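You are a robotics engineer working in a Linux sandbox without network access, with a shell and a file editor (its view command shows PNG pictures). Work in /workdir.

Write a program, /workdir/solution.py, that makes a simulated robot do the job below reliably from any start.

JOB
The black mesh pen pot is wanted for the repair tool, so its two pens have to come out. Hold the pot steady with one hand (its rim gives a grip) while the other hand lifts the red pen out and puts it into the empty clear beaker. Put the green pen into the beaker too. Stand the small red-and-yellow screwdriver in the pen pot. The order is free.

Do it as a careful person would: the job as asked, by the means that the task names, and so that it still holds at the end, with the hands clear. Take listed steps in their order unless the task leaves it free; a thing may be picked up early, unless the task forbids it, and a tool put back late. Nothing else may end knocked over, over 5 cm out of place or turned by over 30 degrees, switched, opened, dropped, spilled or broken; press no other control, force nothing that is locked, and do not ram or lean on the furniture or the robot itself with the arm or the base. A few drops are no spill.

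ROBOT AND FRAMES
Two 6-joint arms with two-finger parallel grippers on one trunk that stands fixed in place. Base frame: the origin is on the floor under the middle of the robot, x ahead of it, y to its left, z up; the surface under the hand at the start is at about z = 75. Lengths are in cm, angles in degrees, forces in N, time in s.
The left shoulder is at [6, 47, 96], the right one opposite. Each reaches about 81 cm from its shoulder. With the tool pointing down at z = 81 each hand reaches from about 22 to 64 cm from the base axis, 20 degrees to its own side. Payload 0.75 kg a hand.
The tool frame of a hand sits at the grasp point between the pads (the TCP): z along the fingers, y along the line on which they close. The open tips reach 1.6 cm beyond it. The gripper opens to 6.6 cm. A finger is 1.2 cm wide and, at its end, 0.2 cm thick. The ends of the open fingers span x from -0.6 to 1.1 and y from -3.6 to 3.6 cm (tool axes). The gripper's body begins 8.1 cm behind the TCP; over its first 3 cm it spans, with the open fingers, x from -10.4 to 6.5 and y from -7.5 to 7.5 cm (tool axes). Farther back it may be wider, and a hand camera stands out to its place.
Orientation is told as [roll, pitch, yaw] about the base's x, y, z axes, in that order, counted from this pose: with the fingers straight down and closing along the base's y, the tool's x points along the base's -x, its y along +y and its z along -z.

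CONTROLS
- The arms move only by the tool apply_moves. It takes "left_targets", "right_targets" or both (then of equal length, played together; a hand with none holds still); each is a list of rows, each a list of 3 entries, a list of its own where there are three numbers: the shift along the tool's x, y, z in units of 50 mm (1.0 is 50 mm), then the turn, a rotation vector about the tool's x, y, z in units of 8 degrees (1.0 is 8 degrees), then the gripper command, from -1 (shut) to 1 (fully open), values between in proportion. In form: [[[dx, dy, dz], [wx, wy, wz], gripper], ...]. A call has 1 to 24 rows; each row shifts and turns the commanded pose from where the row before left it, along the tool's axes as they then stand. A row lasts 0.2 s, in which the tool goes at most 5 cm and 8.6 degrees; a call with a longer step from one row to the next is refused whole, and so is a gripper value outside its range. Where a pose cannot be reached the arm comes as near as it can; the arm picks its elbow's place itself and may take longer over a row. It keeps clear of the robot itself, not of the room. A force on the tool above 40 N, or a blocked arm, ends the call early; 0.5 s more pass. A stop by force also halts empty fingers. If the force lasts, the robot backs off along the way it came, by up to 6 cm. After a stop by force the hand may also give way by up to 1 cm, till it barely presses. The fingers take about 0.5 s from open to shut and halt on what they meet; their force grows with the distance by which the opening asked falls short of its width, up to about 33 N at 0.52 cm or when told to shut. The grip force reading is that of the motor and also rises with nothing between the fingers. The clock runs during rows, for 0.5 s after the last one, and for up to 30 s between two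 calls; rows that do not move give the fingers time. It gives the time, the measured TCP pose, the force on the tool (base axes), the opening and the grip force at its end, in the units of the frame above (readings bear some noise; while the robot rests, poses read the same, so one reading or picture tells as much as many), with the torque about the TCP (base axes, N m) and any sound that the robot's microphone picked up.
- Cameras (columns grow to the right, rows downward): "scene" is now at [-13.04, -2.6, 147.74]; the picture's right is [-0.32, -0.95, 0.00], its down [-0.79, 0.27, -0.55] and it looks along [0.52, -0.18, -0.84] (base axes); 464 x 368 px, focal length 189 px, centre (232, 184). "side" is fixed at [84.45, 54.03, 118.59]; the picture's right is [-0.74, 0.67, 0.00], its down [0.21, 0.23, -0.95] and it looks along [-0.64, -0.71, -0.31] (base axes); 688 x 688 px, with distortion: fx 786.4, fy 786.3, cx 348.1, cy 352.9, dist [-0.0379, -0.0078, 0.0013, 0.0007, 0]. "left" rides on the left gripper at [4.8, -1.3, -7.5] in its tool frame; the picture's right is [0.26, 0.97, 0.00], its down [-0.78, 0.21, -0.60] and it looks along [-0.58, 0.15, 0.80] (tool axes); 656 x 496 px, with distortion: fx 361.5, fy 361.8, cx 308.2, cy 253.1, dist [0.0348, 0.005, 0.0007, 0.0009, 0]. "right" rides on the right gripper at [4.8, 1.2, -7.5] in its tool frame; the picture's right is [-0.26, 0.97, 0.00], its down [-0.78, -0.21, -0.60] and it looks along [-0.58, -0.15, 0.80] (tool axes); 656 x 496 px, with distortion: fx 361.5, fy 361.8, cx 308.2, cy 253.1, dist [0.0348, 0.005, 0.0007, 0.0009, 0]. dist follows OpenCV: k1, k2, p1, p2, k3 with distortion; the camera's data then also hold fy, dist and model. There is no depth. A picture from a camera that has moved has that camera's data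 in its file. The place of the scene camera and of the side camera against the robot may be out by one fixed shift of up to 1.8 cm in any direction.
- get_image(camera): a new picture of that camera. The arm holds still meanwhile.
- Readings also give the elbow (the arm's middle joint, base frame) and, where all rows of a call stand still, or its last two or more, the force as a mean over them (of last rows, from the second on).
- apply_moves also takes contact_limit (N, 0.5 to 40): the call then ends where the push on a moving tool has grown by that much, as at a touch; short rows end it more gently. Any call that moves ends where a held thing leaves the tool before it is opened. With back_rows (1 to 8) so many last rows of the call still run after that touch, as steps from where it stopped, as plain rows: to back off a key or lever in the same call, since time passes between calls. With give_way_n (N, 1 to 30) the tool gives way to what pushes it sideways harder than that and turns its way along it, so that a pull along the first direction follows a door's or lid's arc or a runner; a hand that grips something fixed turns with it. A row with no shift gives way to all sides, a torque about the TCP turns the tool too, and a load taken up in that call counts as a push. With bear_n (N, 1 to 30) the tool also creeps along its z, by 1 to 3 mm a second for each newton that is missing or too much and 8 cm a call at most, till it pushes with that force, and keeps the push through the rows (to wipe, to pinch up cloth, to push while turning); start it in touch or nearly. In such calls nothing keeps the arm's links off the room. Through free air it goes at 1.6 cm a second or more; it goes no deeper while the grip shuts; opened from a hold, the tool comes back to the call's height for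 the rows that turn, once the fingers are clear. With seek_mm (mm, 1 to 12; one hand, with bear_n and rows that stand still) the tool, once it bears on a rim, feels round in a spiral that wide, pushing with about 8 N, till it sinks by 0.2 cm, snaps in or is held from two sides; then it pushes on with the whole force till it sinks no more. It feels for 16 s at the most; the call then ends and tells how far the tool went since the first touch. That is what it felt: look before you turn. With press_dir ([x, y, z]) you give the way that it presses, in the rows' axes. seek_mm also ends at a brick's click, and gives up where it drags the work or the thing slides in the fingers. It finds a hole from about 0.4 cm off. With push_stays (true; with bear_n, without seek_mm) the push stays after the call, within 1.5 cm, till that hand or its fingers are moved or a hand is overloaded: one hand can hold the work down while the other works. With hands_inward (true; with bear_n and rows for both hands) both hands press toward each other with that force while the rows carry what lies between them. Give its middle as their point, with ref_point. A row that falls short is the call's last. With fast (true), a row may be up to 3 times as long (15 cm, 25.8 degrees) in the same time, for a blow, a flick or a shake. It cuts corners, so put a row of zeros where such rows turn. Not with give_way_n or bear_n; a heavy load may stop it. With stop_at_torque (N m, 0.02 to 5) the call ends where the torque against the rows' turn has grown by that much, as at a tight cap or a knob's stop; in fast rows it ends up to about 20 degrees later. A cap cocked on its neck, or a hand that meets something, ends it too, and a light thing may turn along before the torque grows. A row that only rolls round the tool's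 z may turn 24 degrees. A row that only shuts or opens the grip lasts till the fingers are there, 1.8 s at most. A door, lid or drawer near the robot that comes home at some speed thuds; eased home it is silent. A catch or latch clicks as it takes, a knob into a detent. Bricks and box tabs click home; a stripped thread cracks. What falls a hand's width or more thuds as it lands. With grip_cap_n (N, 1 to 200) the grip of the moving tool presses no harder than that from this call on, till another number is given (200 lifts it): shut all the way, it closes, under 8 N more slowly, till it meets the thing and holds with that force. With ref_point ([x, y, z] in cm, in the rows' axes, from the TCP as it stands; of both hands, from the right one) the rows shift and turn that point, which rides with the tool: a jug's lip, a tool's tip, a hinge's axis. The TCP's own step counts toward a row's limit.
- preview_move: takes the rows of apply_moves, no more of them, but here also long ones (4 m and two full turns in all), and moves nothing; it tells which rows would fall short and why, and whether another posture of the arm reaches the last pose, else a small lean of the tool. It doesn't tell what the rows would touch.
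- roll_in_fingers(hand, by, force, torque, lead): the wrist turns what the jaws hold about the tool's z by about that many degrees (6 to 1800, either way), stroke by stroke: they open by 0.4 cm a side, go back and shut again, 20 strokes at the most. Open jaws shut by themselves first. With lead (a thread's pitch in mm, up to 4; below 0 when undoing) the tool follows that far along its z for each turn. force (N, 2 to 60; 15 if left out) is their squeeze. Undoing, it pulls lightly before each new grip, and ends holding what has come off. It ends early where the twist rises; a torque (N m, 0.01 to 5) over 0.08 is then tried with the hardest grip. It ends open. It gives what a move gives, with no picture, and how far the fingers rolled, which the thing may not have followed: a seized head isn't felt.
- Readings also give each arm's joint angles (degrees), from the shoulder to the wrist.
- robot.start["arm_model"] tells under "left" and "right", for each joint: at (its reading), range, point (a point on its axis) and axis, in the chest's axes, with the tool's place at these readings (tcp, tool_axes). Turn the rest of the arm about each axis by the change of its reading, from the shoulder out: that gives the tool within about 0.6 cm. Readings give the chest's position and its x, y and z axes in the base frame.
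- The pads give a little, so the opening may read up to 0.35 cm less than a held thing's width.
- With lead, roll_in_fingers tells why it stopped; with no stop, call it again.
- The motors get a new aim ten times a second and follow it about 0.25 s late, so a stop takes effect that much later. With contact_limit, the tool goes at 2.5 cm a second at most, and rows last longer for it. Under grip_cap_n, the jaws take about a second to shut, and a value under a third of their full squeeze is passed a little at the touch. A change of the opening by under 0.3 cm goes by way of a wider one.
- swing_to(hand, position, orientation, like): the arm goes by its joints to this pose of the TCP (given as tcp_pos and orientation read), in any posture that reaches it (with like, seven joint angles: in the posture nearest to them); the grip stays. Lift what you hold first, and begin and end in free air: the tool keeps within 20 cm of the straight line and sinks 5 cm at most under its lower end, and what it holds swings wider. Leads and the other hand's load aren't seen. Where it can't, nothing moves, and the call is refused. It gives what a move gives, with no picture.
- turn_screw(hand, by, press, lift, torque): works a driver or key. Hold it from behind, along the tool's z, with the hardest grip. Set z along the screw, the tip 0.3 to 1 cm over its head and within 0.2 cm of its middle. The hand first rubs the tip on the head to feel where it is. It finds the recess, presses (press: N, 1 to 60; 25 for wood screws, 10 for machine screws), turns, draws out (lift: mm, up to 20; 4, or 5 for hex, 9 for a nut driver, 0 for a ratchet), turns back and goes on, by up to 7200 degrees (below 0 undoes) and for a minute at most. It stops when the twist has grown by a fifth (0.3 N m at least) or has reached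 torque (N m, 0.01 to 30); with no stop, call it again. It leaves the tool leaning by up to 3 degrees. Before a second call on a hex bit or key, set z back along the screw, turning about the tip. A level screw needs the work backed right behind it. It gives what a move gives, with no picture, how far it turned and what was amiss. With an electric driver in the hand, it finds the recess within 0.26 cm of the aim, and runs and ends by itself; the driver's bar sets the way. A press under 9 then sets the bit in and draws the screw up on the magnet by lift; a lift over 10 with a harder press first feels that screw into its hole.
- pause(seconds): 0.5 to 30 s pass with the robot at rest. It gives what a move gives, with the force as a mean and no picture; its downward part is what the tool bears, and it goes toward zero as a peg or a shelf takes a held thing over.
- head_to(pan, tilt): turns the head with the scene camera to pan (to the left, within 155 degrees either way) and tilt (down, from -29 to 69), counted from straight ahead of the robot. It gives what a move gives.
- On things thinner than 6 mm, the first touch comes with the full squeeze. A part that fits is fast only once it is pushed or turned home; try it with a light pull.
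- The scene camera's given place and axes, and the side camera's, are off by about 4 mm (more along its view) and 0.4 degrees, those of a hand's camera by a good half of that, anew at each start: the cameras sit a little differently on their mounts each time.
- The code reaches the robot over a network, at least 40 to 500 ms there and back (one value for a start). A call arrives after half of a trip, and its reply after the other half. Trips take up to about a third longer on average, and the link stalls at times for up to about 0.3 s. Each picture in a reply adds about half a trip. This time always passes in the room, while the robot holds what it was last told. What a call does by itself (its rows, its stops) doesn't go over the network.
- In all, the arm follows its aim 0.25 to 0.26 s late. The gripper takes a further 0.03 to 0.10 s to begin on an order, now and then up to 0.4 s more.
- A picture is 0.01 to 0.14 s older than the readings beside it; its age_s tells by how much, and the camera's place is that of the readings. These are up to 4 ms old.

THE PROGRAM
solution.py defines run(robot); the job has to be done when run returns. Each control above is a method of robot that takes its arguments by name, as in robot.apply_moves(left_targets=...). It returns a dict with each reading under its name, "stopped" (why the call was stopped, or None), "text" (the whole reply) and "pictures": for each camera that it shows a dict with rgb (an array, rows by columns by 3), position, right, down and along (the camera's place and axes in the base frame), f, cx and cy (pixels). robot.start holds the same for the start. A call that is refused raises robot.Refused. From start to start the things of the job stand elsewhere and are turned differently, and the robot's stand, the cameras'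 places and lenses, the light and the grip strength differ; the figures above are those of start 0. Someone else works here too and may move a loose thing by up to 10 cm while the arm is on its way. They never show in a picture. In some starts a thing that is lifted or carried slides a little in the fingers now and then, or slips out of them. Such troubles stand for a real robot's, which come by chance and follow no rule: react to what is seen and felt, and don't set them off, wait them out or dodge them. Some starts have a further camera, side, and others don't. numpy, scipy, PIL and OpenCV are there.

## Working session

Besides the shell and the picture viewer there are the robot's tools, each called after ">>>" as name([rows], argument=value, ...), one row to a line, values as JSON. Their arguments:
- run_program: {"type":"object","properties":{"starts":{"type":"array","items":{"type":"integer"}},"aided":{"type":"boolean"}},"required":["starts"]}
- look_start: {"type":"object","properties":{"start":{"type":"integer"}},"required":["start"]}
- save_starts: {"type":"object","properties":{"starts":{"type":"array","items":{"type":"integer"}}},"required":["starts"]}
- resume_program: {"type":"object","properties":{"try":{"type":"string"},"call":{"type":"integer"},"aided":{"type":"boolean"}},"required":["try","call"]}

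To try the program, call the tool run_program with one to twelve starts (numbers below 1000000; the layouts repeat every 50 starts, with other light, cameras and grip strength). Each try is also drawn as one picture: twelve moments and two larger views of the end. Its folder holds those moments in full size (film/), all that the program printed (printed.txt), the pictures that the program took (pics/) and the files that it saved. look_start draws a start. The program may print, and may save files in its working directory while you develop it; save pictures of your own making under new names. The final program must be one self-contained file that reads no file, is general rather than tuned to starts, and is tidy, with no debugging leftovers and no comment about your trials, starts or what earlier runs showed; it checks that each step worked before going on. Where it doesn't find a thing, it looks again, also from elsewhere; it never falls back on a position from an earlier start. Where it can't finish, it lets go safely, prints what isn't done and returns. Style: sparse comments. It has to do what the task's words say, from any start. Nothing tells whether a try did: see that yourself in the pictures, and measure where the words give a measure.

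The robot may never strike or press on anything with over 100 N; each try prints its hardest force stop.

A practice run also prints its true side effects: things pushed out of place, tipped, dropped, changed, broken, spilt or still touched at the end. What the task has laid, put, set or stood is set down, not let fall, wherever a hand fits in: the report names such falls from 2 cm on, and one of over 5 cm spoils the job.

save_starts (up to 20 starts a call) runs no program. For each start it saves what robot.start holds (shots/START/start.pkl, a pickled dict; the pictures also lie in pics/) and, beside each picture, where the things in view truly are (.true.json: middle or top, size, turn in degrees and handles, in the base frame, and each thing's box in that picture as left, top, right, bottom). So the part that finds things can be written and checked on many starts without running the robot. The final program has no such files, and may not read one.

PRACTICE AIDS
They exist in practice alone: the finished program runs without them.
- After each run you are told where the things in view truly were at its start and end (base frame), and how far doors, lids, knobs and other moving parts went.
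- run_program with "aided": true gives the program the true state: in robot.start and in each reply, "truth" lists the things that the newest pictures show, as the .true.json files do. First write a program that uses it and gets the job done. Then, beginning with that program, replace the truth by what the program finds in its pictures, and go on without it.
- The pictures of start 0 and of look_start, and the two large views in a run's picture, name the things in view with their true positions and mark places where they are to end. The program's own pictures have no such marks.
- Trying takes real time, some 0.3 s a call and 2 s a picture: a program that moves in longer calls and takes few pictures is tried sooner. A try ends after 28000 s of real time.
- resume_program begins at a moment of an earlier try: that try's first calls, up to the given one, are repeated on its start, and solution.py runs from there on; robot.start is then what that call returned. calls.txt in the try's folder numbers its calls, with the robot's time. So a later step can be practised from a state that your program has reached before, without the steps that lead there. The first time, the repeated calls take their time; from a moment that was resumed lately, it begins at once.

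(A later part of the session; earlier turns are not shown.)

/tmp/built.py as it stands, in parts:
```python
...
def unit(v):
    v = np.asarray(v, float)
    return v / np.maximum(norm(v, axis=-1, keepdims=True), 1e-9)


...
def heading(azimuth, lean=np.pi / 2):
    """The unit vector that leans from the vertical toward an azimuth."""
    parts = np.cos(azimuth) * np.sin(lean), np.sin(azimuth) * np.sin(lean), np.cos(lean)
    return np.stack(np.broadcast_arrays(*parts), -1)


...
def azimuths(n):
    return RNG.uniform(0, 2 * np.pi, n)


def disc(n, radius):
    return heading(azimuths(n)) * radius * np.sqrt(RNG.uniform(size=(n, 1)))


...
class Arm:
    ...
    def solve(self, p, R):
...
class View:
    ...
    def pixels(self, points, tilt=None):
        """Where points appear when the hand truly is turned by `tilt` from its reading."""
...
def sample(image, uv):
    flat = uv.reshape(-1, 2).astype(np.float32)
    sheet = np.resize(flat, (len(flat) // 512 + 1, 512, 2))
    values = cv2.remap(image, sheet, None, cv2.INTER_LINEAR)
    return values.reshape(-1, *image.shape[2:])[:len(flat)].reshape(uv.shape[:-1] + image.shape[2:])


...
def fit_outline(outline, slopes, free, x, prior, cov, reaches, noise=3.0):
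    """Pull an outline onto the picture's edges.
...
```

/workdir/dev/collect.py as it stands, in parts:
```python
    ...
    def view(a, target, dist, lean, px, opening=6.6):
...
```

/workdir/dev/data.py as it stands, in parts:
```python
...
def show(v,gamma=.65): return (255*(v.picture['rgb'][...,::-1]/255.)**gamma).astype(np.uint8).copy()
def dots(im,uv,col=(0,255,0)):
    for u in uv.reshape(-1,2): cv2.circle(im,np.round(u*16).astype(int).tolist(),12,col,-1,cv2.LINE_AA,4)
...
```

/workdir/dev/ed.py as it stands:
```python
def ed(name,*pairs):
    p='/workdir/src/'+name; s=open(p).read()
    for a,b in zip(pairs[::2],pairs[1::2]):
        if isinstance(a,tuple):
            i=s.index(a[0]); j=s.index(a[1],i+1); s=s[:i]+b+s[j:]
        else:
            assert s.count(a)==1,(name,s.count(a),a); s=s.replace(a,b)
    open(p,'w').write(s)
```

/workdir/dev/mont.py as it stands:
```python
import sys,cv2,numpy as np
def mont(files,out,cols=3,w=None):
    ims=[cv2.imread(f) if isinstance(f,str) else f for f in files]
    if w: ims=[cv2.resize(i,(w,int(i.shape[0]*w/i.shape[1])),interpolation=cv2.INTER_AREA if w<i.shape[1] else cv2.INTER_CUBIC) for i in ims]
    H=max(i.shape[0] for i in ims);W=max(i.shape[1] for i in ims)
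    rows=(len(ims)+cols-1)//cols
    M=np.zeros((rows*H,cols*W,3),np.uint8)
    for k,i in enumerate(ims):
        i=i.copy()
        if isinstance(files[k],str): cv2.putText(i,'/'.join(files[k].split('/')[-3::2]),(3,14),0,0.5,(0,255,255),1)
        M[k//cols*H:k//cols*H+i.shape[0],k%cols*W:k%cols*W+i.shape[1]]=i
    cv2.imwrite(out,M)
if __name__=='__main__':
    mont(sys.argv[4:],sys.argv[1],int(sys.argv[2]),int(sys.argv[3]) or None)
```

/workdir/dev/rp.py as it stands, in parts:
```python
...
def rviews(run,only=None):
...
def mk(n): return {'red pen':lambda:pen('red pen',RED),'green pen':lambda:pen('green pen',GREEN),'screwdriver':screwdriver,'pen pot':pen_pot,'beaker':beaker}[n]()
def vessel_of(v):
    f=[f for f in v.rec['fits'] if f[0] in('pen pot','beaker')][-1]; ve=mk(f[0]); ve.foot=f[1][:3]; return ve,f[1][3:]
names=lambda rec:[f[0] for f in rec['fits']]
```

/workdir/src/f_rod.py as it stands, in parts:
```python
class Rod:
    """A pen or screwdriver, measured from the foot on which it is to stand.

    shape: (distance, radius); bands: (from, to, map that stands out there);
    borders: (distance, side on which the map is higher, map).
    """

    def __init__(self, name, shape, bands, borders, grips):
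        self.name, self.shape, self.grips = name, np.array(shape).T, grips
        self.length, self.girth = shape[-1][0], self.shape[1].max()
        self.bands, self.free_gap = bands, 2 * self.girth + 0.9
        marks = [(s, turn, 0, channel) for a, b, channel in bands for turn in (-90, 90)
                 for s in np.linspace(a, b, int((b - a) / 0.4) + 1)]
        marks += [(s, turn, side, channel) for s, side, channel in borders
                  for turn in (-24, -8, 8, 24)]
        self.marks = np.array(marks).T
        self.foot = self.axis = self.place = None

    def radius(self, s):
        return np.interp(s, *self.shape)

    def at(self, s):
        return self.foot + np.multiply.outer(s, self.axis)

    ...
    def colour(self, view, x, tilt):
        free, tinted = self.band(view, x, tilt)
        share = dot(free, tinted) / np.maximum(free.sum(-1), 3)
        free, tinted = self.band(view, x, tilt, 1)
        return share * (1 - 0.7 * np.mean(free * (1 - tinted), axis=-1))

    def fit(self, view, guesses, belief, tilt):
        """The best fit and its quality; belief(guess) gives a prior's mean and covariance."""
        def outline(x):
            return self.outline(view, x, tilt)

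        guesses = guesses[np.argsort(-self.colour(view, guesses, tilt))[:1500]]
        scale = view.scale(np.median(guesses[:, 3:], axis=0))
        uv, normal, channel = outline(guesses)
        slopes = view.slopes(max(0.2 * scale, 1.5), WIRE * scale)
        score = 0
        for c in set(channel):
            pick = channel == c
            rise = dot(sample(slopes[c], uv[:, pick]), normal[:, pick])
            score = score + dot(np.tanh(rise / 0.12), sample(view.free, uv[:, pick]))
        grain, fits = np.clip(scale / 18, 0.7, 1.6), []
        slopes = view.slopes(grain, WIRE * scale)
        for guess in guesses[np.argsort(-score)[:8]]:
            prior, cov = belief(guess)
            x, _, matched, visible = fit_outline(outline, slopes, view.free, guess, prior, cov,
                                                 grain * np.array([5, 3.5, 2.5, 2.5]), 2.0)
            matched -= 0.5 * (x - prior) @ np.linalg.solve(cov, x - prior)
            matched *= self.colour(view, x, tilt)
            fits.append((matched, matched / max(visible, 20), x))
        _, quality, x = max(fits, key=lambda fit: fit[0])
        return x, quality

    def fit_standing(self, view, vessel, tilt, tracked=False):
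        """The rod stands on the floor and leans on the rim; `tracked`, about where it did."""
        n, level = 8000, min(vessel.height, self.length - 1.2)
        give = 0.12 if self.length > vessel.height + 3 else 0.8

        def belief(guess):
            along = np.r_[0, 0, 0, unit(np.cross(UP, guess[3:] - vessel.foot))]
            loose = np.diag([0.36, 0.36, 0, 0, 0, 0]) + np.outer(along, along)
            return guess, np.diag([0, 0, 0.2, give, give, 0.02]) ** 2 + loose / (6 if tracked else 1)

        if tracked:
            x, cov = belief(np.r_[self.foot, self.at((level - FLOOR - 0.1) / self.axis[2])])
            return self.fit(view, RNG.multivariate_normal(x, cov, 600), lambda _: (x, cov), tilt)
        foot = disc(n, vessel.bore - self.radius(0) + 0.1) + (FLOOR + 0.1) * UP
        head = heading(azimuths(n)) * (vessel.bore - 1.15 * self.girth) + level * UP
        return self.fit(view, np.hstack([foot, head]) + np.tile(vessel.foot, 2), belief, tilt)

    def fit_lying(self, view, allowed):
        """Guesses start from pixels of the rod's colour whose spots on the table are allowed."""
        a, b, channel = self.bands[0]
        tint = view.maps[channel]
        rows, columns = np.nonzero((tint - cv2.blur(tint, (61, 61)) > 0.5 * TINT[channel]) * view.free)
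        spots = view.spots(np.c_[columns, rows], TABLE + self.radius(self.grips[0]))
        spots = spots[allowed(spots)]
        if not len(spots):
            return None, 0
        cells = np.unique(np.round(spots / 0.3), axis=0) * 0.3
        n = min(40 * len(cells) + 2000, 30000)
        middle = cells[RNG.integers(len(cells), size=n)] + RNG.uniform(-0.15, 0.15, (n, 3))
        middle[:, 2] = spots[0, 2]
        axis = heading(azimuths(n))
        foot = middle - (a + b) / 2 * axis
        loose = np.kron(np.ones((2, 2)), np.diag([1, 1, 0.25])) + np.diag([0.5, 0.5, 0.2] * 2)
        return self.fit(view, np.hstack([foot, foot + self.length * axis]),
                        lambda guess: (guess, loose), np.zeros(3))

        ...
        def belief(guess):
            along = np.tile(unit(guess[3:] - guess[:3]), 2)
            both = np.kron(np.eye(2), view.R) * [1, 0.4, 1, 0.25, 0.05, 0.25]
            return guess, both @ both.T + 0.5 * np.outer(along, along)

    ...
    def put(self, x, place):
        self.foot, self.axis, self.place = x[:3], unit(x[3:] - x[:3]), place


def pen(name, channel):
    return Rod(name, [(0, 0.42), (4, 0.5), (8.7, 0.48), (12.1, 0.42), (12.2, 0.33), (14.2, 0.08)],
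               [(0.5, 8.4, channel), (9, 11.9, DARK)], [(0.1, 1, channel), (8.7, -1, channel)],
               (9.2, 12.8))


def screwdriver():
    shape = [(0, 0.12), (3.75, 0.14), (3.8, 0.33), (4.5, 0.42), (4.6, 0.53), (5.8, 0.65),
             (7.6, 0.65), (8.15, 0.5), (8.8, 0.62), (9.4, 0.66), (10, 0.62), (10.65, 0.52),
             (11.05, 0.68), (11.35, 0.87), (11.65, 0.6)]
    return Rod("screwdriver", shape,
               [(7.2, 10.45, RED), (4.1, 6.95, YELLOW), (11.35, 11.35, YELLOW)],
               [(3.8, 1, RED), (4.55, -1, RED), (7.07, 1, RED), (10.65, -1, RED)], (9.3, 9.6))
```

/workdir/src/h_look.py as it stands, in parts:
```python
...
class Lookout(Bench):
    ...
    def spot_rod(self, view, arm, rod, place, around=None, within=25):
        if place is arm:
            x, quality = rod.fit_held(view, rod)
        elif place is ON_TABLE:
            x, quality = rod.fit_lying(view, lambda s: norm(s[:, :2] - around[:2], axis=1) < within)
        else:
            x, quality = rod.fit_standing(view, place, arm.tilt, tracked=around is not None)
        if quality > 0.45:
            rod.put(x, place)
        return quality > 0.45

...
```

```bash
cd /workdir/dev; cat > e1.py <<'E'
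from ed import ed
ed('f_rod.py',
'''    borders: (distance, side on which the map is higher, map).
''','''    borders: (distance, side on which the map is higher, map); metal, grips: (from, to).
''',
'''    def __init__(self, name, shape, bands, borders, grips):
        self.name, self.shape, self.grips = name, np.array(shape).T, grips
''','''    def __init__(self, name, shape, bands, borders, metal, grips):
        self.name, self.shape, self.metal, self.grips = name, np.array(shape).T, metal, grips
''',
('    def fit(self, view, guesses','    def fit_standing'),
'''    def glint(self, view, x, tilt):
        """The share of the metal part that shows streaks along the rod."""
        points = x[:3] + np.linspace(*self.metal, 10)[:, None] * unit(x[3:] - x[:3])
        uv, width = view.pixels(points, tilt), 0.2 * view.scale(points[0])
        along = unit(uv[-1] - uv[0])
        across = along[::-1] * [1, -1]
        slope = sample(view.slopes(0.5)[DARK], uv + np.linspace(-width, width, 9)[:, None, None] * across)
        streak = np.mean(abs(slope @ across) - abs(slope @ along), axis=0)
        return np.mean(np.clip(streak / 0.08, 0, 1) * sample(view.free, uv))

    def fit(self, view, guesses, belief, tilt):
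        """The best fit and its quality; belief(guess) gives a prior's mean and covariance."""
        def outline(x):
            return self.outline(view, x, tilt)

        guesses = guesses[np.argsort(-self.colour(view, guesses, tilt))[:1500]]
        scale = view.scale(np.median(guesses[:, 3:], axis=0))
        uv, normal, channel = outline(guesses)
        slopes = view.slopes(max(0.2 * scale, 1.5), WIRE * scale)
        score = 0
        for c in set(channel):
            pick = channel == c
            rise = dot(sample(slopes[c], uv[:, pick]), normal[:, pick])
            score = score + dot(np.tanh(rise / 0.12), sample(view.free, uv[:, pick]))
        grain, fits = np.clip(scale / 18, 0.7, 1.6), []
        slopes = view.slopes(grain, WIRE * scale)
        for _ in range(10):
            guess = guesses[np.argmax(score)]
            score = score - 0.15 * score.max() * np.exp(-norm(guesses - guess, axis=1) / 2)
            prior, cov = belief(guess)
            x, _, matched, visible = fit_outline(outline, slopes, view.free, guess, prior, cov,
                                                 grain * np.array([5, 3.5, 2.5, 2.5]), 2.0)
            matched -= 0.5 * (x - prior) @ np.linalg.solve(cov, x - prior)
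            matched *= self.colour(view, x, tilt)
            fits.append((matched * (1.5 + self.glint(view, x, tilt)), matched / max(visible, 20), x))
        self.fits = fits
        _, quality, x = max(fits, key=lambda fit: fit[0])
        return x, quality

''',
'''               (9.2, 12.8))''','''               (12.4, 13.8), (9.2, 12.1))''',
'''(10.65, -1, RED)], (9.3, 9.6))''','''(10.65, -1, RED)],
               (0.5, 3.5), (9.3, 9.6))''')
E
python e1.py; cat > t1.py <<'E'
from rp import *
for v in rviews('014_start2',lambda r:r['n'] in(73,109,27)):
    ve,tilt=vessel_of(v)
    for k in range(2):
        r=mk('green pen'); x,q=r.fit_standing(v,ve,tilt); print(v.n,x,q)
        if not k:
            for s,q,x in r.fits: print('     %.1f %.2f'%(s,q),x,'%.2f %.2f'%(r.colour(v,x,tilt),r.glint(v,x,tilt)))
E
python t1.py
```

```text
27 [ 27.8  -10.82  75.26  23.59  -6.65  84.56] 0.7630696894137147
     121.5 0.76 [ 27.8  -10.82  75.26  23.59  -6.65  84.56] 0.82 0.99
     49.2 0.51 [23.52 -8.57 75.22 29.13 -9.31 84.56] 0.79 0.01
     121.5 0.76 [ 27.8  -10.82  75.26  23.59  -6.65  84.56] 0.82 0.99
     44.6 0.46 [25.85 -9.88 75.24 29.18 -9.28 84.56] 0.74 0.03
     43.9 0.45 [ 27.31 -10.71  75.2   29.25  -8.97  84.56] 0.72 0.02
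     49.2 0.51 [23.52 -8.57 75.22 29.13 -9.31 84.56] 0.79 0.01
     121.5 0.76 [ 27.8  -10.82  75.26  23.59  -6.65  84.56] 0.82 0.99
     48.8 0.50 [23.52 -8.57 75.21 29.11 -9.35 84.56] 0.78 0.02
     43.9 0.45 [ 27.31 -10.71  75.2   29.25  -8.97  84.56] 0.72 0.02
     121.5 0.76 [ 27.8  -10.82  75.26  23.59  -6.65  84.56] 0.82 0.99
27 [ 27.8  -10.81  75.26  23.59  -6.65  84.56] 0.764123239884106
73 [ 28.07 -10.01  75.56  23.45  -7.29  84.96] 0.553560064013254
     50.6 0.78 [ 23.56  -8.08  75.6   28.71 -10.06  84.96] 0.95 0.00
     63.9 0.55 [ 28.07 -10.01  75.56  23.45  -7.29  84.96] 0.78 0.77
     42.3 0.32 [25.09 -9.05 75.62 23.54 -6.95 84.96] 0.54 0.55
     7.0 0.06 [29.54 -8.78 75.61 29.38 -8.72 84.96] 0.28 0.27
     50.6 0.78 [ 23.56  -8.08  75.6   28.71 -10.06  84.96] 0.95 0.00
     63.9 0.55 [ 28.07 -10.01  75.56  23.45  -7.29  84.96] 0.78 0.77
     42.3 0.32 [25.09 -9.05 75.62 23.54 -6.95 84.96] 0.54 0.55
     49.7 0.77 [ 23.58  -8.09  75.62  28.72 -10.06  84.96] 0.97 0.00
     7.0 0.06 [29.54 -8.78 75.61 29.38 -8.72 84.96] 0.28 0.27
     39.5 0.36 [26.23 -9.79 75.64 23.53 -6.94 84.96] 0.62 0.51
73 [ 28.11 -10.02  75.58  23.44  -7.29  84.96] 0.5307173998888207
109 [ 28.05 -10.68  75.6   23.5   -7.12  84.89] 0.7312906611784576
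     46.6 0.57 [23.64 -8.35 75.54 29.03 -9.71 84.89] 0.82 0.02
     98.7 0.73 [ 28.05 -10.68  75.6   23.5   -7.12  84.89] 0.81 1.00
     34.1 0.43 [24.35 -8.74 75.54 29.05 -9.64 84.89] 0.85 0.00
     95.6 0.72 [ 28.1  -10.72  75.61  23.5   -7.11  84.89] 0.79 1.00
     15.7 0.22 [ 28.06 -10.9   75.53  29.1   -9.61  84.89] 0.38 0.06
     37.9 0.50 [23.64 -8.34 75.53 28.93 -9.83 84.89] 0.73 0.01
     95.5 0.72 [ 28.1  -10.71  75.61  23.48  -7.11  84.89] 0.79 1.00
     38.5 0.50 [23.68 -8.37 75.55 28.97 -9.81 84.89] 0.79 0.01
     71.2 0.55 [ 27.33 -10.45  75.42  23.65  -6.96  84.89] 0.86 0.87
     15.7 0.22 [ 28.06 -10.9   75.53  29.1   -9.61  84.89] 0.38 0.06
109 [ 28.08 -10.71  75.61  23.49  -7.11  84.89] 0.7226890019934663
```

```bash
cd /workdir/dev; cat > t2.py <<'E'
from rp import *
last={}; ims=[]
Rod.colour0=Rod.colour
for v in rviews('014_start2',lambda r:r['n']<137 and any('pen'==n[-3:] for n in names(r))):
    ve,tilt=vessel_of(v); F=[f for f in v.rec['fits'] if f[0][-3:]=='pen']
    if len(F)==2:
        for f in F: last[f[0]]=f[1]-np.tile(ve.foot,2)
        continue
    r=mk(F[0][0]); r.put(last[r.name]+np.tile(ve.foot,2),ve); r.colour=lambda v,x,t:np.ones(x.shape[:-1])
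    x,q=r.fit_standing(v,ve,tilt,True); a=r.at(11.5); x0=np.r_[r.foot,a]; r.put(x,ve)
    print(v.n,r.name,'q %.2f old %.2f glint %.2f'%(q,F[0][3],r.glint(v,x,tilt)),'shift tool',(r.at(11.5)-a)@v.R)
    im=show(v); dots(im,r.outline(v,x0,tilt)[0],(0,0,255)); dots(im,r.outline(v,x,tilt)[0],(255,255,0)); cv2.imwrite(f'/tmp/t{v.n}.png',im[:260,150:480]); ims.append(f'/tmp/t{v.n}.png')
import os; os.system('python mont.py /tmp/m.png 5 400 '+' '.join(ims))
E
python t2.py
```

```text
30 red pen q 0.65 old 0.32 glint 1.00 shift tool [ 0.15  0.07 -0.04]
34 red pen q 0.63 old 0.41 glint 1.00 shift tool [-0.07  0.14  0.08]
38 red pen q 0.67 old 0.55 glint 1.00 shift tool [0.04 0.1  0.05]
40 red pen q 0.69 old 0.73 glint 0.98 shift tool [-0.11  0.08  0.13]
53 red pen q 0.57 old 0.29 glint 1.00 shift tool [ 0.02 -0.01 -0.02]
57 red pen q 0.60 old 0.22 glint 1.00 shift tool [0.04 0.03 0.02]
63 green pen q 0.52 old 0.16 glint 0.90 shift tool [ 0.3  -0.16 -0.08]
67 green pen q 0.55 old 0.18 glint 1.00 shift tool [ 0.4  -0.26 -0.16]
71 green pen q 0.57 old 0.06 glint 0.96 shift tool [-0.06 -0.15 -0.07]
76 red pen q 0.63 old 0.26 glint 0.93 shift tool [ 0.08  0.07 -0.  ]
83 green pen q 0.59 old 0.14 glint 1.00 shift tool [ 0.34 -0.2  -0.09]
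87 green pen q 0.64 old 0.35 glint 0.94 shift tool [ 0.05 -0.19 -0.04]
91 green pen q 0.68 old 0.34 glint 0.90 shift tool [ 0.1  -0.17 -0.06]
95 green pen q 0.54 old 0.11 glint 0.92 shift tool [ 0.04 -0.19 -0.13]
99 green pen q 0.67 old 0.23 glint 1.00 shift tool [-0.02 -0.15 -0.03]
103 green pen q 0.70 old 0.36 glint 0.91 shift tool [-0.03 -0.12 -0.02]
107 green pen q 0.66 old 0.23 glint 1.00 shift tool [-0.02 -0.13 -0.02]
130 green pen q 0.45 old 0.28 glint 0.98 shift tool [0.14 0.54 0.09]
136 green pen q 0.56 old 0.32 glint 0.88 shift tool [-0.1   0.04 -0.08]
```

View /tmp/m.png

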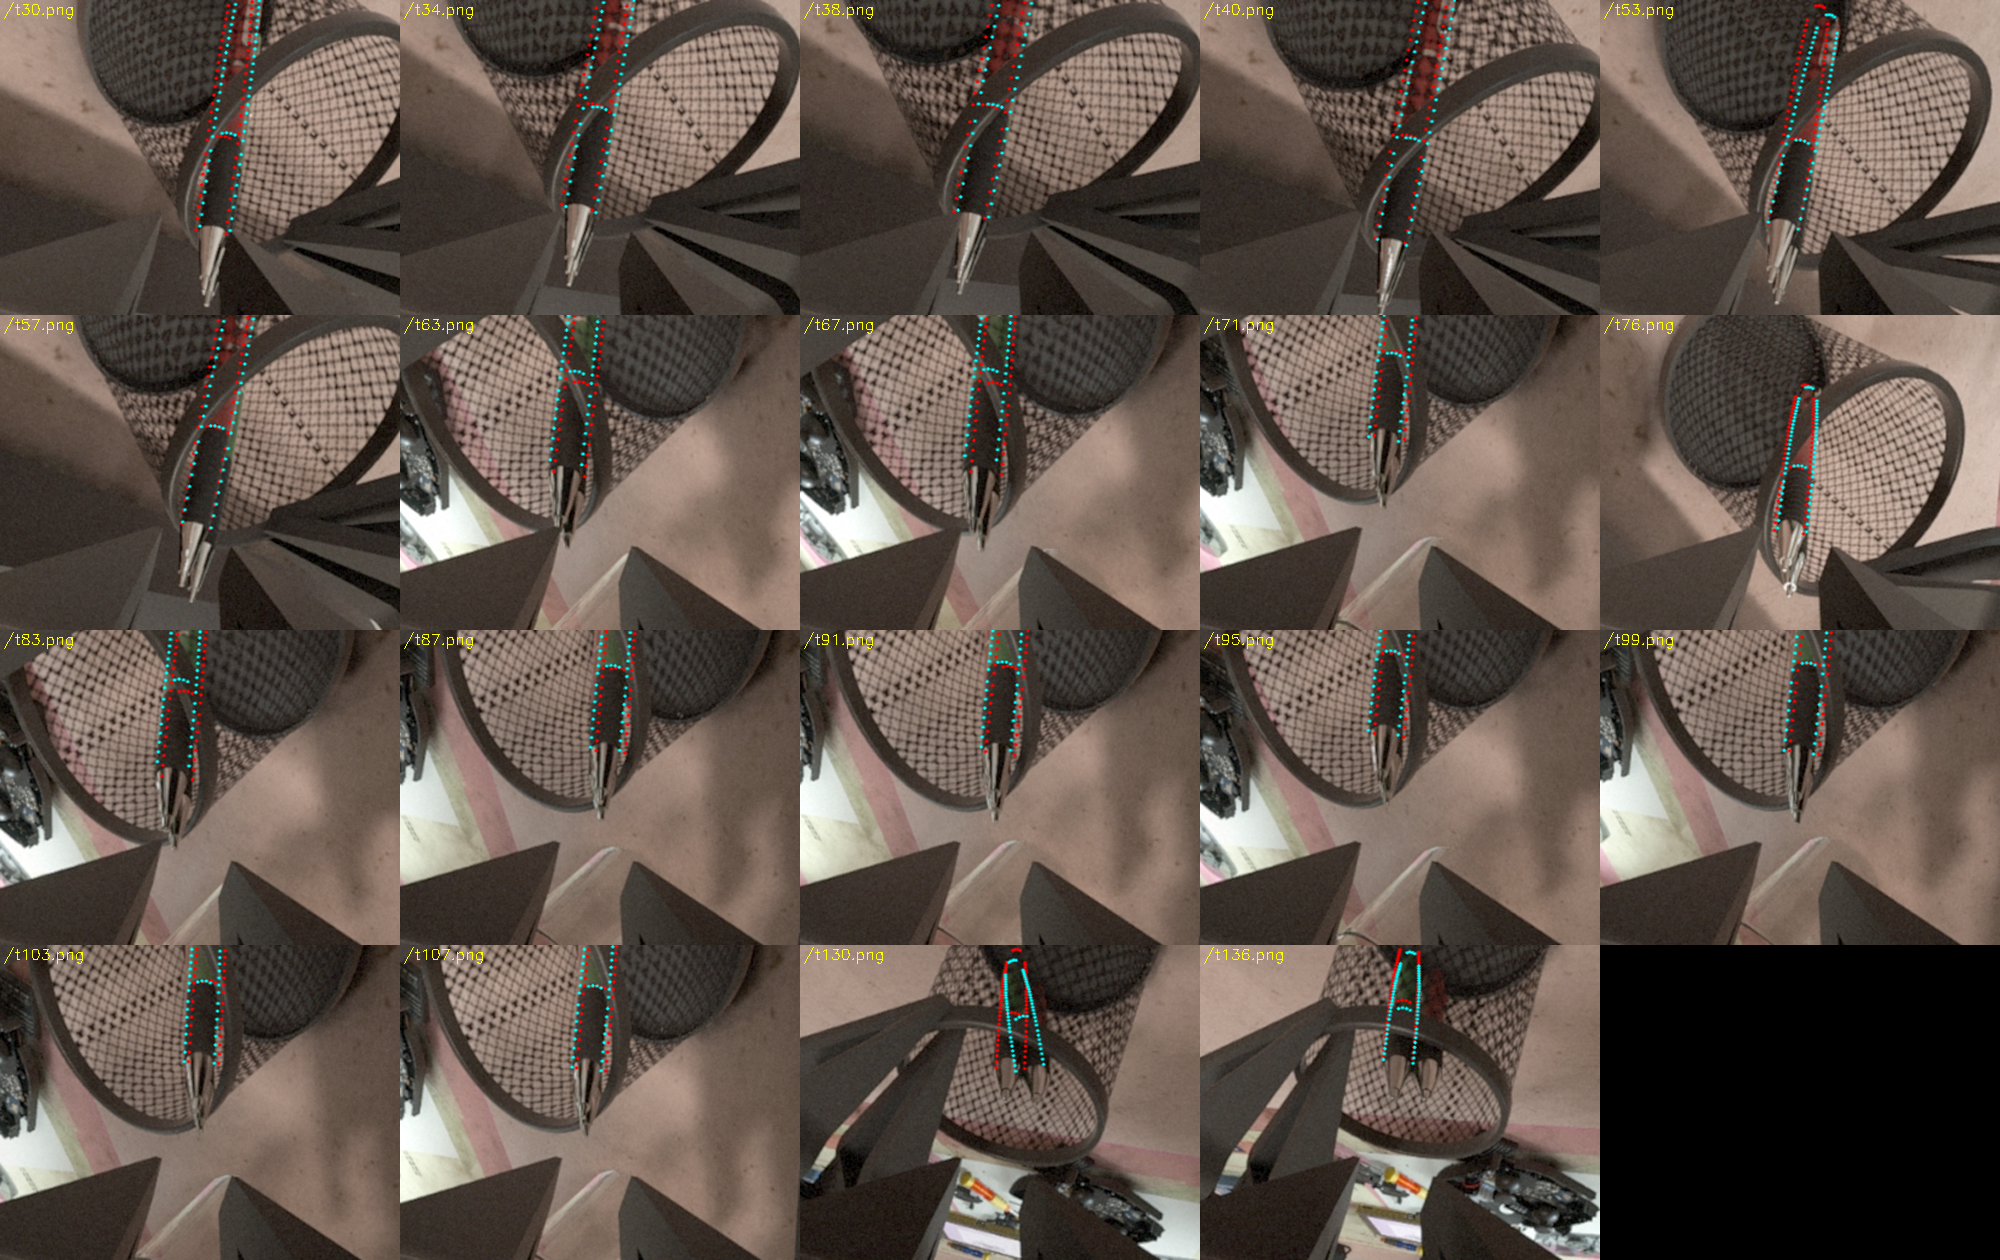

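```bash
cd /workdir/dev; cat > e1.py <<'E'
from ed import ed
ed('f_rod.py',
'''        self.fits = fits
''','',
'(1.5 + self.glint','(1 + self.glint',
('    def fit_standing','    def fit_lying'),
'''    def fit_standing(self, view, vessel, tilt):
        """The rod stands on the vessel's floor and leans on its rim."""
        n, level = 8000, min(vessel.height, self.length - 1.2)
        give = 0.12 if self.length > vessel.height + 3 else 0.8

        def belief(guess):
            along = np.r_[0, 0, 0, unit(np.cross(UP, guess[3:] - vessel.foot))]
            return guess, np.diag([0.6, 0.6, 0.2, give, give, 0.02]) ** 2 + np.outer(along, along)

        foot = disc(n, vessel.bore - self.radius(0) + 0.1) + (FLOOR + 0.1) * UP
        head = heading(azimuths(n)) * (vessel.bore - 1.15 * self.girth) + level * UP
        return self.fit(view, np.hstack([foot, head]) + np.tile(vessel.foot, 2), belief, tilt)

''',
'''def pen(name, channel):''','''def track(view, rods, tilt, spread):
    """Shift standing rods as one onto their edges; returns the share of those that were seen."""
    def outline(shift):
        parts = [rod.outline(view, x + shift, tilt) for rod, x in zip(rods, ends)]
        return [np.concatenate(part) for part in zip(*parts)]

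    ends = [rod.at([0, 11]).ravel() for rod in rods]
    along = np.r_[0, 0, 0, unit(np.cross(UP, ends[0][3:] - rods[0].place.foot))]
    cov = spread ** 2 * (np.diag([1, 1, 0.5, 0.4, 0.4, 0.1]) ** 2 + np.outer(along, along))
    slopes = view.slopes(1.5, WIRE * view.scale(ends[0][3:]))
    fits = [fit_outline(outline, slopes, view.free, start, np.zeros(6), cov, (7, 5, 4, 4), 2.0)
            for start in RNG.multivariate_normal(np.zeros(6), cov, 12)]
    shift, _, matched, visible = max(fits, key=lambda f: f[2] - 0.5 * f[0] @ np.linalg.solve(cov, f[0]))
    for rod, x in zip(rods, ends):
        rod.put(x + shift, rod.place)
    return matched / max(visible, 12)


def pen(name, channel):''')
ed('h_look.py',', tracked=around is not None)',')')
E
python e1.py; cat > t2.py <<'E'
from rp import *
last={}; ims=[]
for v in rviews('014_start2',lambda r:r['n']<137 and any('pen'==n[-3:] for n in names(r))):
    ve,tilt=vessel_of(v); F=[f for f in v.rec['fits'] if f[0][-3:]=='pen']
    if len(F)==2:
        for f in F:
            r=mk(f[0]); last[f[0]]=r.fit_standing(v,ve,tilt)[0]-np.tile(ve.foot,2)
        continue
    rods=[mk(n) for n in last]
    for r in rods: r.put(last[r.name]+np.tile(ve.foot,2),ve)
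    r=[r for r in rods if r.name==F[0][0]][0]; a=r.at(11.5); x0=np.r_[r.foot,a]
    q1=track(v,rods,tilt,.25); b=r.at(11.5); q=track(v,[r],tilt,.08); x=r.at([0,11]).ravel()
    print(v.n,r.name,'q %.2f %.2f glint %.2f'%(q1,q,r.glint(v,x,tilt)),'shift tool',(b-a)@v.R,(r.at(11.5)-b)@v.R)
    im=show(v); dots(im,r.outline(v,x0,tilt)[0],(0,0,255)); dots(im,r.outline(v,x,tilt)[0],(255,255,0)); cv2.imwrite(f'/tmp/t{v.n}.png',im[:260,150:480]); ims.append(f'/tmp/t{v.n}.png')
import os; os.system('python mont.py /tmp/m.png 5 400 '+' '.join(ims))
E
time python t2.py
```

```text
30 red pen q 0.47 0.63 glint 1.00 shift tool [0.02 0.04 0.18] [-0.    0.02  0.01]
34 red pen q 0.38 0.65 glint 1.00 shift tool [-0.1   0.11  0.17] [-0.01  0.02  0.01]
38 red pen q 0.42 0.70 glint 1.00 shift tool [-0.    0.07  0.17] [-0.    0.02  0.  ]
40 red pen q 0.41 0.74 glint 1.00 shift tool [-0.01  0.06  0.2 ] [-0.01  0.02  0.01]
53 red pen q 0.34 0.67 glint 0.99 shift tool [-0.04 -0.02  0.17] [-0.   -0.    0.01]
57 red pen q 0.55 0.77 glint 1.00 shift tool [-0.01 -0.03  0.16] [-0.01 -0.01 -0.  ]
63 green pen q 0.35 0.52 glint 0.90 shift tool [ 0.1  -0.1   0.09] [ 0.02 -0.03 -0.03]
67 green pen q 0.39 0.56 glint 1.00 shift tool [ 0.22 -0.17  0.01] [ 0.02 -0.02 -0.02]
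71 green pen q 0.44 0.61 glint 0.95 shift tool [-0.11 -0.08  0.08] [ 0.01 -0.02 -0.01]
76 red pen q 0.37 0.64 glint 0.93 shift tool [0.05 0.06 0.06] [0.01 0.01 0.  ]
83 green pen q 0.43 0.59 glint 0.95 shift tool [ 0.15 -0.12  0.1 ] [ 0.   -0.01 -0.03]
87 green pen q 0.54 0.70 glint 0.94 shift tool [-0.01 -0.16  0.12] [ 0.01 -0.01 -0.  ]
91 green pen q 0.50 0.74 glint 0.90 shift tool [ 0.06 -0.13  0.11] [ 0.   -0.01  0.  ]
95 green pen q 0.43 0.66 glint 0.94 shift tool [-0.01 -0.1   0.09] [ 0.01 -0.03 -0.01]
99 green pen q 0.50 0.71 glint 0.93 shift tool [-0.08 -0.15  0.1 ] [ 0. -0.  0.]
103 green pen q 0.49 0.74 glint 0.91 shift tool [-0.03 -0.08  0.1 ] [-0.01 -0.01  0.  ]
107 green pen q 0.46 0.72 glint 1.00 shift tool [-0.06 -0.12  0.09] [ 0.   -0.01  0.  ]
130 green pen q 0.59 0.55 glint 0.96 shift tool [0.14 0.5  0.2 ] [0.01 0.04 0.01]
136 green pen q 0.52 0.46 glint 0.61 shift tool [-0.13  0.05 -0.16] [-0.01 -0.01  0.  ]
real	0m13.825s
user	0m13.486s
sys	0m0.199s
```

```bash
cd /workdir/dev; cat > t3.py <<'E'
from rp import *
last={}; ims=[]
for v in rviews('014_start2',lambda r:r['n'] in(128,130,133,136)):
    ve,tilt=vessel_of(v); F=[f for f in v.rec['fits'] if f[0][-3:]=='pen']; im=show(v); raw=im.copy()
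    if len(F)==2:
        for f in F:
            r=mk(f[0]); x,q=r.fit_standing(v,ve,tilt); last[f[0]]=x-np.tile(ve.foot,2); print(x,q)
    rods=[mk(n) for n in last]
    for r in rods: r.put(last[r.name]+np.tile(ve.foot,2),ve)
    if len(F)==1: track(v,rods,tilt,.25)
    for r in rods: dots(im,r.outline(v,r.at([0,1]).ravel(),tilt)[0],(0,0,255) if r.name[0]=='r' else (0,255,0))
    u,w=v.pixels(rods[0].at(9),tilt).astype(int); w=max(w,90)
    for k,i in enumerate((raw,im)): cv2.imwrite(f'/tmp/t{v.n}_{k}.png',i[w-90:w+90,u-90:u+90]); ims.append(f'/tmp/t{v.n}_{k}.png')
import os; os.system('python mont.py /tmp/m.png 4 450 '+' '.join(ims))
E
python t3.py
```

```text
[ 28.41 -10.17  75.57  23.26  -6.9   84.81] 0.6049438521081688
[ 27.48 -11.13  75.48  22.93  -7.59  84.81] 0.7694913335829842
[ 28.28 -10.35  75.71  23.29  -6.87  84.94] 0.6263253557502878
[ 27.44 -11.19  75.59  22.88  -7.65  84.94] 0.7798050664213739
```

View /tmp/m.png

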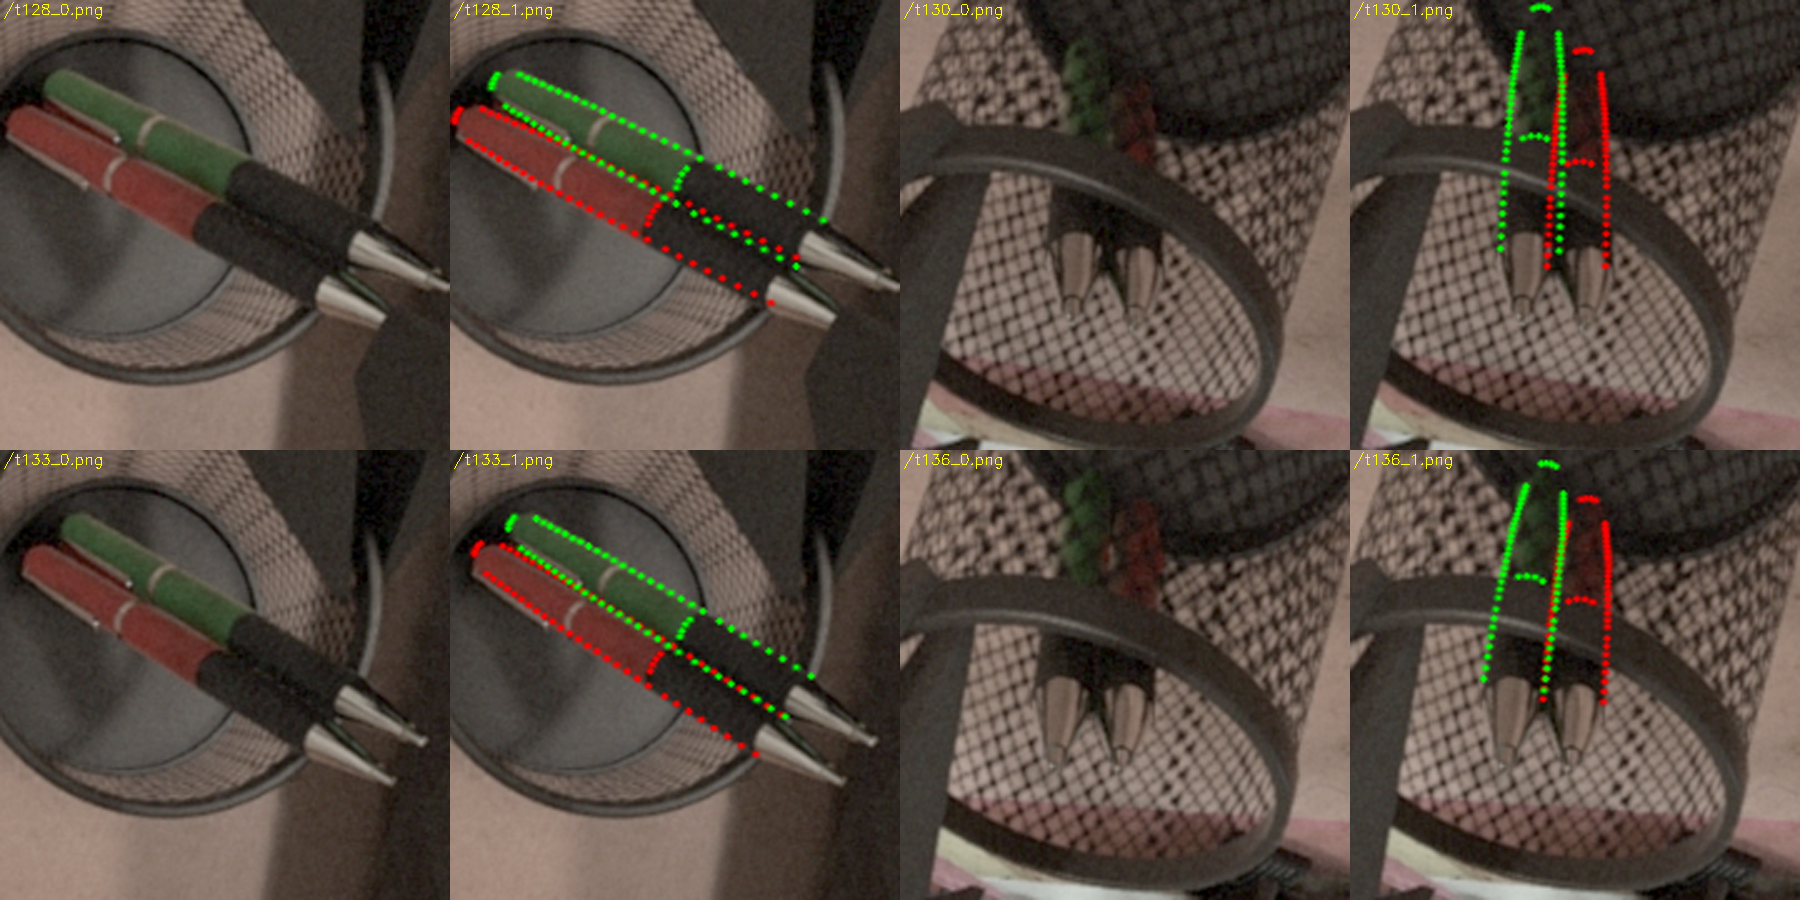

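```bash
cd /workdir/dev; cat > t3.py <<'E'
from rp import *
last={}; ims=[]
for v in rviews('014_start2',lambda r:r['n'] in(128,130,133,136)):
    ve,tilt=vessel_of(v); F=[f for f in v.rec['fits'] if f[0][-3:]=='pen']; im=show(v); raw=im.copy()
    if len(F)==2:
        for f in F:
            r=mk(f[0]); x,q=r.fit_standing(v,ve,tilt); last[f[0]]=x-np.tile(ve.foot,2); print(x,q)
        continue
    for k in range(8):
        rods=[mk(n) for n in last]
        for r in rods: r.put(last[r.name]+np.tile(ve.foot,2),ve)
        a=r.at(11.5); f=r.foot; q=track(v,rods,tilt,.25); print(v.n,q,(r.at(11.5)-a)@v.R,(r.foot-f)@v.R, v.pixels(a,tilt),v.pixels(r.at(11.5),tilt))
E
python t3.py
```

```text
[ 28.41 -10.17  75.57  23.26  -6.9   84.81] 0.6049438521081688
[ 27.48 -11.13  75.48  22.93  -7.59  84.81] 0.7694913335829842
130 0.5225056269090675 [ 0.05 -0.05 -0.03] [ 0.03 -0.09 -0.03] [323.34  96.24] [322.65  94.66]
130 0.5285541837621534 [0.1  0.01 0.09] [-0.38  0.13  0.18] [323.34  96.24] [324.33  92.81]
130 0.516027673555463 [ 0.08 -0.08  0.  ] [-0.   -0.07  0.02] [323.34  96.24] [321.92  93.19]
130 0.5176763758492613 [ 0.07 -0.07 -0.02] [ 0.06 -0.09 -0.02] [323.34  96.24] [322.31  93.79]
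130 0.5250003204000524 [ 0.14 -0.06  0.12] [-0.44  0.15  0.22] [323.34  96.24] [322.91  91.03]
130 0.5171682331435828 [ 0.07 -0.09 -0.01] [ 0.02 -0.07 -0.  ] [323.34  96.24] [321.65  93.51]
130 0.5282130172592564 [ 0.13 -0.08  0.09] [-0.34  0.1   0.17] [323.34  96.24] [322.21  91.41]
130 0.5200747396537746 [ 0.09 -0.1   0.01] [-0.04 -0.05  0.04] [323.34  96.24] [321.61  92.9 ]
[ 28.28 -10.35  75.71  23.29  -6.88  84.94] 0.6275597898267636
[ 27.45 -11.19  75.59  22.88  -7.65  84.94] 0.7788746981103402
136 0.48634803361724466 [-0.04  0.79  0.01] [-0.04 -0.19 -0.04] [313.15  87.32] [333.84  95.72]
136 0.5403789456731078 [-0.02  0.01  0.07] [-0.44  0.14  0.16] [313.15  87.32] [313.2   87.49]
136 0.5127246714448898 [-0.13  0.05 -0.14] [ 0.14 -0.08 -0.21] [313.15  87.32] [313.5   92.41]
136 0.49233329597419295 [-0.05  0.74 -0.01] [-0.03 -0.18 -0.06] [313.15  87.32] [332.45  95.56]
136 0.4695976833041686 [-0.08  0.68 -0.  ] [-0.01 -0.14 -0.06] [313.15  87.32] [330.66  95.89]
136 0.5055999268001967 [-0.05  0.04  0.03] [-0.41  0.34  0.1 ] [313.15  87.32] [313.82  89.13]
136 0.481123975478296 [0.03 0.72 0.1 ] [-0.44  0.16  0.18] [313.15  87.32] [332.58  92.45]
136 0.4913902008993318 [-0.18  0.06 -0.2 ] [ 0.2  -0.02 -0.3 ] [313.15  87.32] [313.36  94.27]
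```

```bash
cd /workdir/dev; cat > e1.py <<'E'
from ed import ed
ed('f_rod.py',
('    def fit(self, view, guesses','        grain, fits'),
'''    def contrast(self, view, guesses, tilt):
        """A rough score of each guess's edges."""
        scale = view.scale(np.median(guesses[:, 3:], axis=0))
        uv, normal, channel = self.outline(view, guesses, tilt)
        slopes, score = view.slopes(max(0.2 * scale, 1.5), WIRE * scale), 0
        for c in set(channel):
            pick = channel == c
            rise = dot(sample(slopes[c], uv[:, pick]), normal[:, pick])
            score = score + dot(np.tanh(rise / 0.12), sample(view.free, uv[:, pick]))
        return score

    def fit(self, view, guesses, belief, tilt):
        """The best fit and its quality; belief(guess) gives a prior's mean and covariance."""
        def outline(x):
            return self.outline(view, x, tilt)

        guesses = guesses[np.argsort(-self.colour(view, guesses, tilt))[:1500]]
        score = self.contrast(view, guesses, tilt)
        scale = view.scale(np.median(guesses[:, 3:], axis=0))
''',
('    slopes = view.slopes(1.5, WIRE * view.scale(ends','    for rod, x in zip(rods, ends):'),
'''    shifts = RNG.multivariate_normal(np.zeros(6), cov, 800)
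    score = sum(rod.contrast(view, x + shifts, tilt) for rod, x in zip(rods, ends))
    start = shifts[np.argmax(score - 0.3 * dot(shifts @ np.linalg.inv(cov), shifts))]
    slopes = view.slopes(1.5, WIRE * view.scale(ends[0][3:]))
    shift, _, matched, visible = fit_outline(outline, slopes, view.free, start, np.zeros(6), cov,
                                             (5, 4, 4), 2.0)
''')
E
python e1.py; python t3.py; python t2.py
```

```text
[ 28.41 -10.17  75.57  23.26  -6.9   84.81] 0.6049438521081688
[ 27.48 -11.13  75.48  22.93  -7.59  84.81] 0.7694913335829842
130 0.5030413898878837 [ 0.13 -0.05  0.11] [-0.41  0.15  0.2 ] [323.34  96.24] [323.12  91.62]
130 0.5120005736910741 [ 0.14 -0.07  0.12] [-0.41  0.17  0.21] [323.34  96.24] [322.73  91.09]
130 0.5037749797217238 [ 0.13 -0.04  0.11] [-0.42  0.17  0.2 ] [323.34  96.24] [323.2   91.67]
130 0.5135702675914812 [ 0.13 -0.06  0.12] [-0.41  0.15  0.21] [323.34  96.24] [322.81  91.27]
130 0.5008943940438975 [ 0.13 -0.05  0.1 ] [-0.41  0.16  0.2 ] [323.34  96.24] [322.99  91.55]
130 0.5226549968483806 [ 0.14 -0.08  0.12] [-0.44  0.15  0.22] [323.34  96.24] [322.48  90.9 ]
130 0.5143321242000637 [ 0.14 -0.06  0.12] [-0.41  0.16  0.21] [323.34  96.24] [322.78  91.2 ]
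130 0.48887232640284023 [ 0.12 -0.05  0.1 ] [-0.4   0.18  0.19] [323.34  96.24] [323.13  91.71]
[ 28.27 -10.36  75.7   23.3   -6.86  84.94] 0.6450528252347338
[ 27.43 -11.19  75.59  22.89  -7.66  84.94] 0.7705839037335399
136 0.44543179427576574 [-0.03  0.03  0.06] [-0.43  0.32  0.14] [313.15  87.47] [313.65  88.34]
136 0.435483357185547 [-0.04  0.03  0.05] [-0.44  0.29  0.13] [313.15  87.47] [313.56  88.59]
136 0.4400342297221757 [-0.04  0.03  0.05] [-0.43  0.3   0.13] [313.15  87.47] [313.55  88.51]
136 0.4366279281686472 [-0.03  0.03  0.06] [-0.44  0.3   0.14] [313.15  87.47] [313.63  88.35]
136 0.43974124367700873 [-0.03  0.03  0.05] [-0.43  0.32  0.14] [313.15  87.47] [313.66  88.24]
136 0.4426951570183972 [-0.04  0.03  0.05] [-0.45  0.28  0.14] [313.15  87.47] [313.61  88.5 ]
136 0.43703190813076453 [-0.03  0.03  0.05] [-0.43  0.31  0.14] [313.15  87.47] [313.65  88.33]
136 0.4449071191122966 [-0.04  0.03  0.05] [-0.44  0.3   0.13] [313.15  87.47] [313.56  88.51]
30 red pen q 0.45 0.62 glint 1.00 shift tool [0.02 0.04 0.18] [-0.01  0.02  0.01]
34 red pen q 0.37 0.65 glint 0.98 shift tool [-0.1   0.11  0.17] [-0.01  0.03  0.01]
38 red pen q 0.40 0.70 glint 1.00 shift tool [-0.01  0.08  0.18] [-0.    0.02  0.01]
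40 red pen q 0.24 0.35 glint 1.00 shift tool [ 0.15  0.05 -0.12] [0.05 0.02 0.02]
53 red pen q 0.35 0.65 glint 0.99 shift tool [-0.04 -0.02  0.17] [-0.    0.    0.01]
57 red pen q 0.55 0.77 glint 1.00 shift tool [-0.01 -0.04  0.17] [-0.01 -0.    0.  ]
63 green pen q 0.34 0.55 glint 1.00 shift tool [ 0.23 -0.16  0.05] [ 0.02 -0.02 -0.02]
67 green pen q 0.38 0.57 glint 1.00 shift tool [ 0.26 -0.17 -0.  ] [ 0.02 -0.03 -0.02]
71 green pen q 0.42 0.61 glint 0.97 shift tool [-0.11 -0.12  0.04] [ 0.   -0.01 -0.  ]
76 red pen q 0.38 0.64 glint 0.90 shift tool [0.06 0.06 0.06] [0.01 0.01 0.01]
83 green pen q 0.39 0.56 glint 0.98 shift tool [-0.07 -0.06  0.13] [ 0.   -0.02 -0.03]
87 green pen q 0.54 0.69 glint 0.95 shift tool [-0.   -0.16  0.12] [ 0.01 -0.01 -0.  ]
91 green pen q 0.51 0.74 glint 0.90 shift tool [ 0.01 -0.13  0.14] [ 0.01 -0.01 -0.  ]
95 green pen q 0.43 0.66 glint 0.92 shift tool [ 0.01 -0.1   0.08] [ 0.01 -0.03 -0.01]
99 green pen q 0.49 0.71 glint 0.95 shift tool [-0.08 -0.14  0.12] [ 0. -0.  0.]
103 green pen q 0.48 0.74 glint 0.90 shift tool [-0.05 -0.08  0.12] [-0.01 -0.01 -0.  ]
107 green pen q 0.48 0.72 glint 1.00 shift tool [-0.04 -0.11  0.08] [-0.   -0.01 -0.  ]
130 green pen q 0.51 0.47 glint 0.87 shift tool [ 0.13 -0.08  0.11] [-0.   -0.05  0.01]
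136 green pen q 0.43 0.44 glint 0.91 shift tool [-0.02  0.03  0.06] [-0.01 -0.01  0.02]
```

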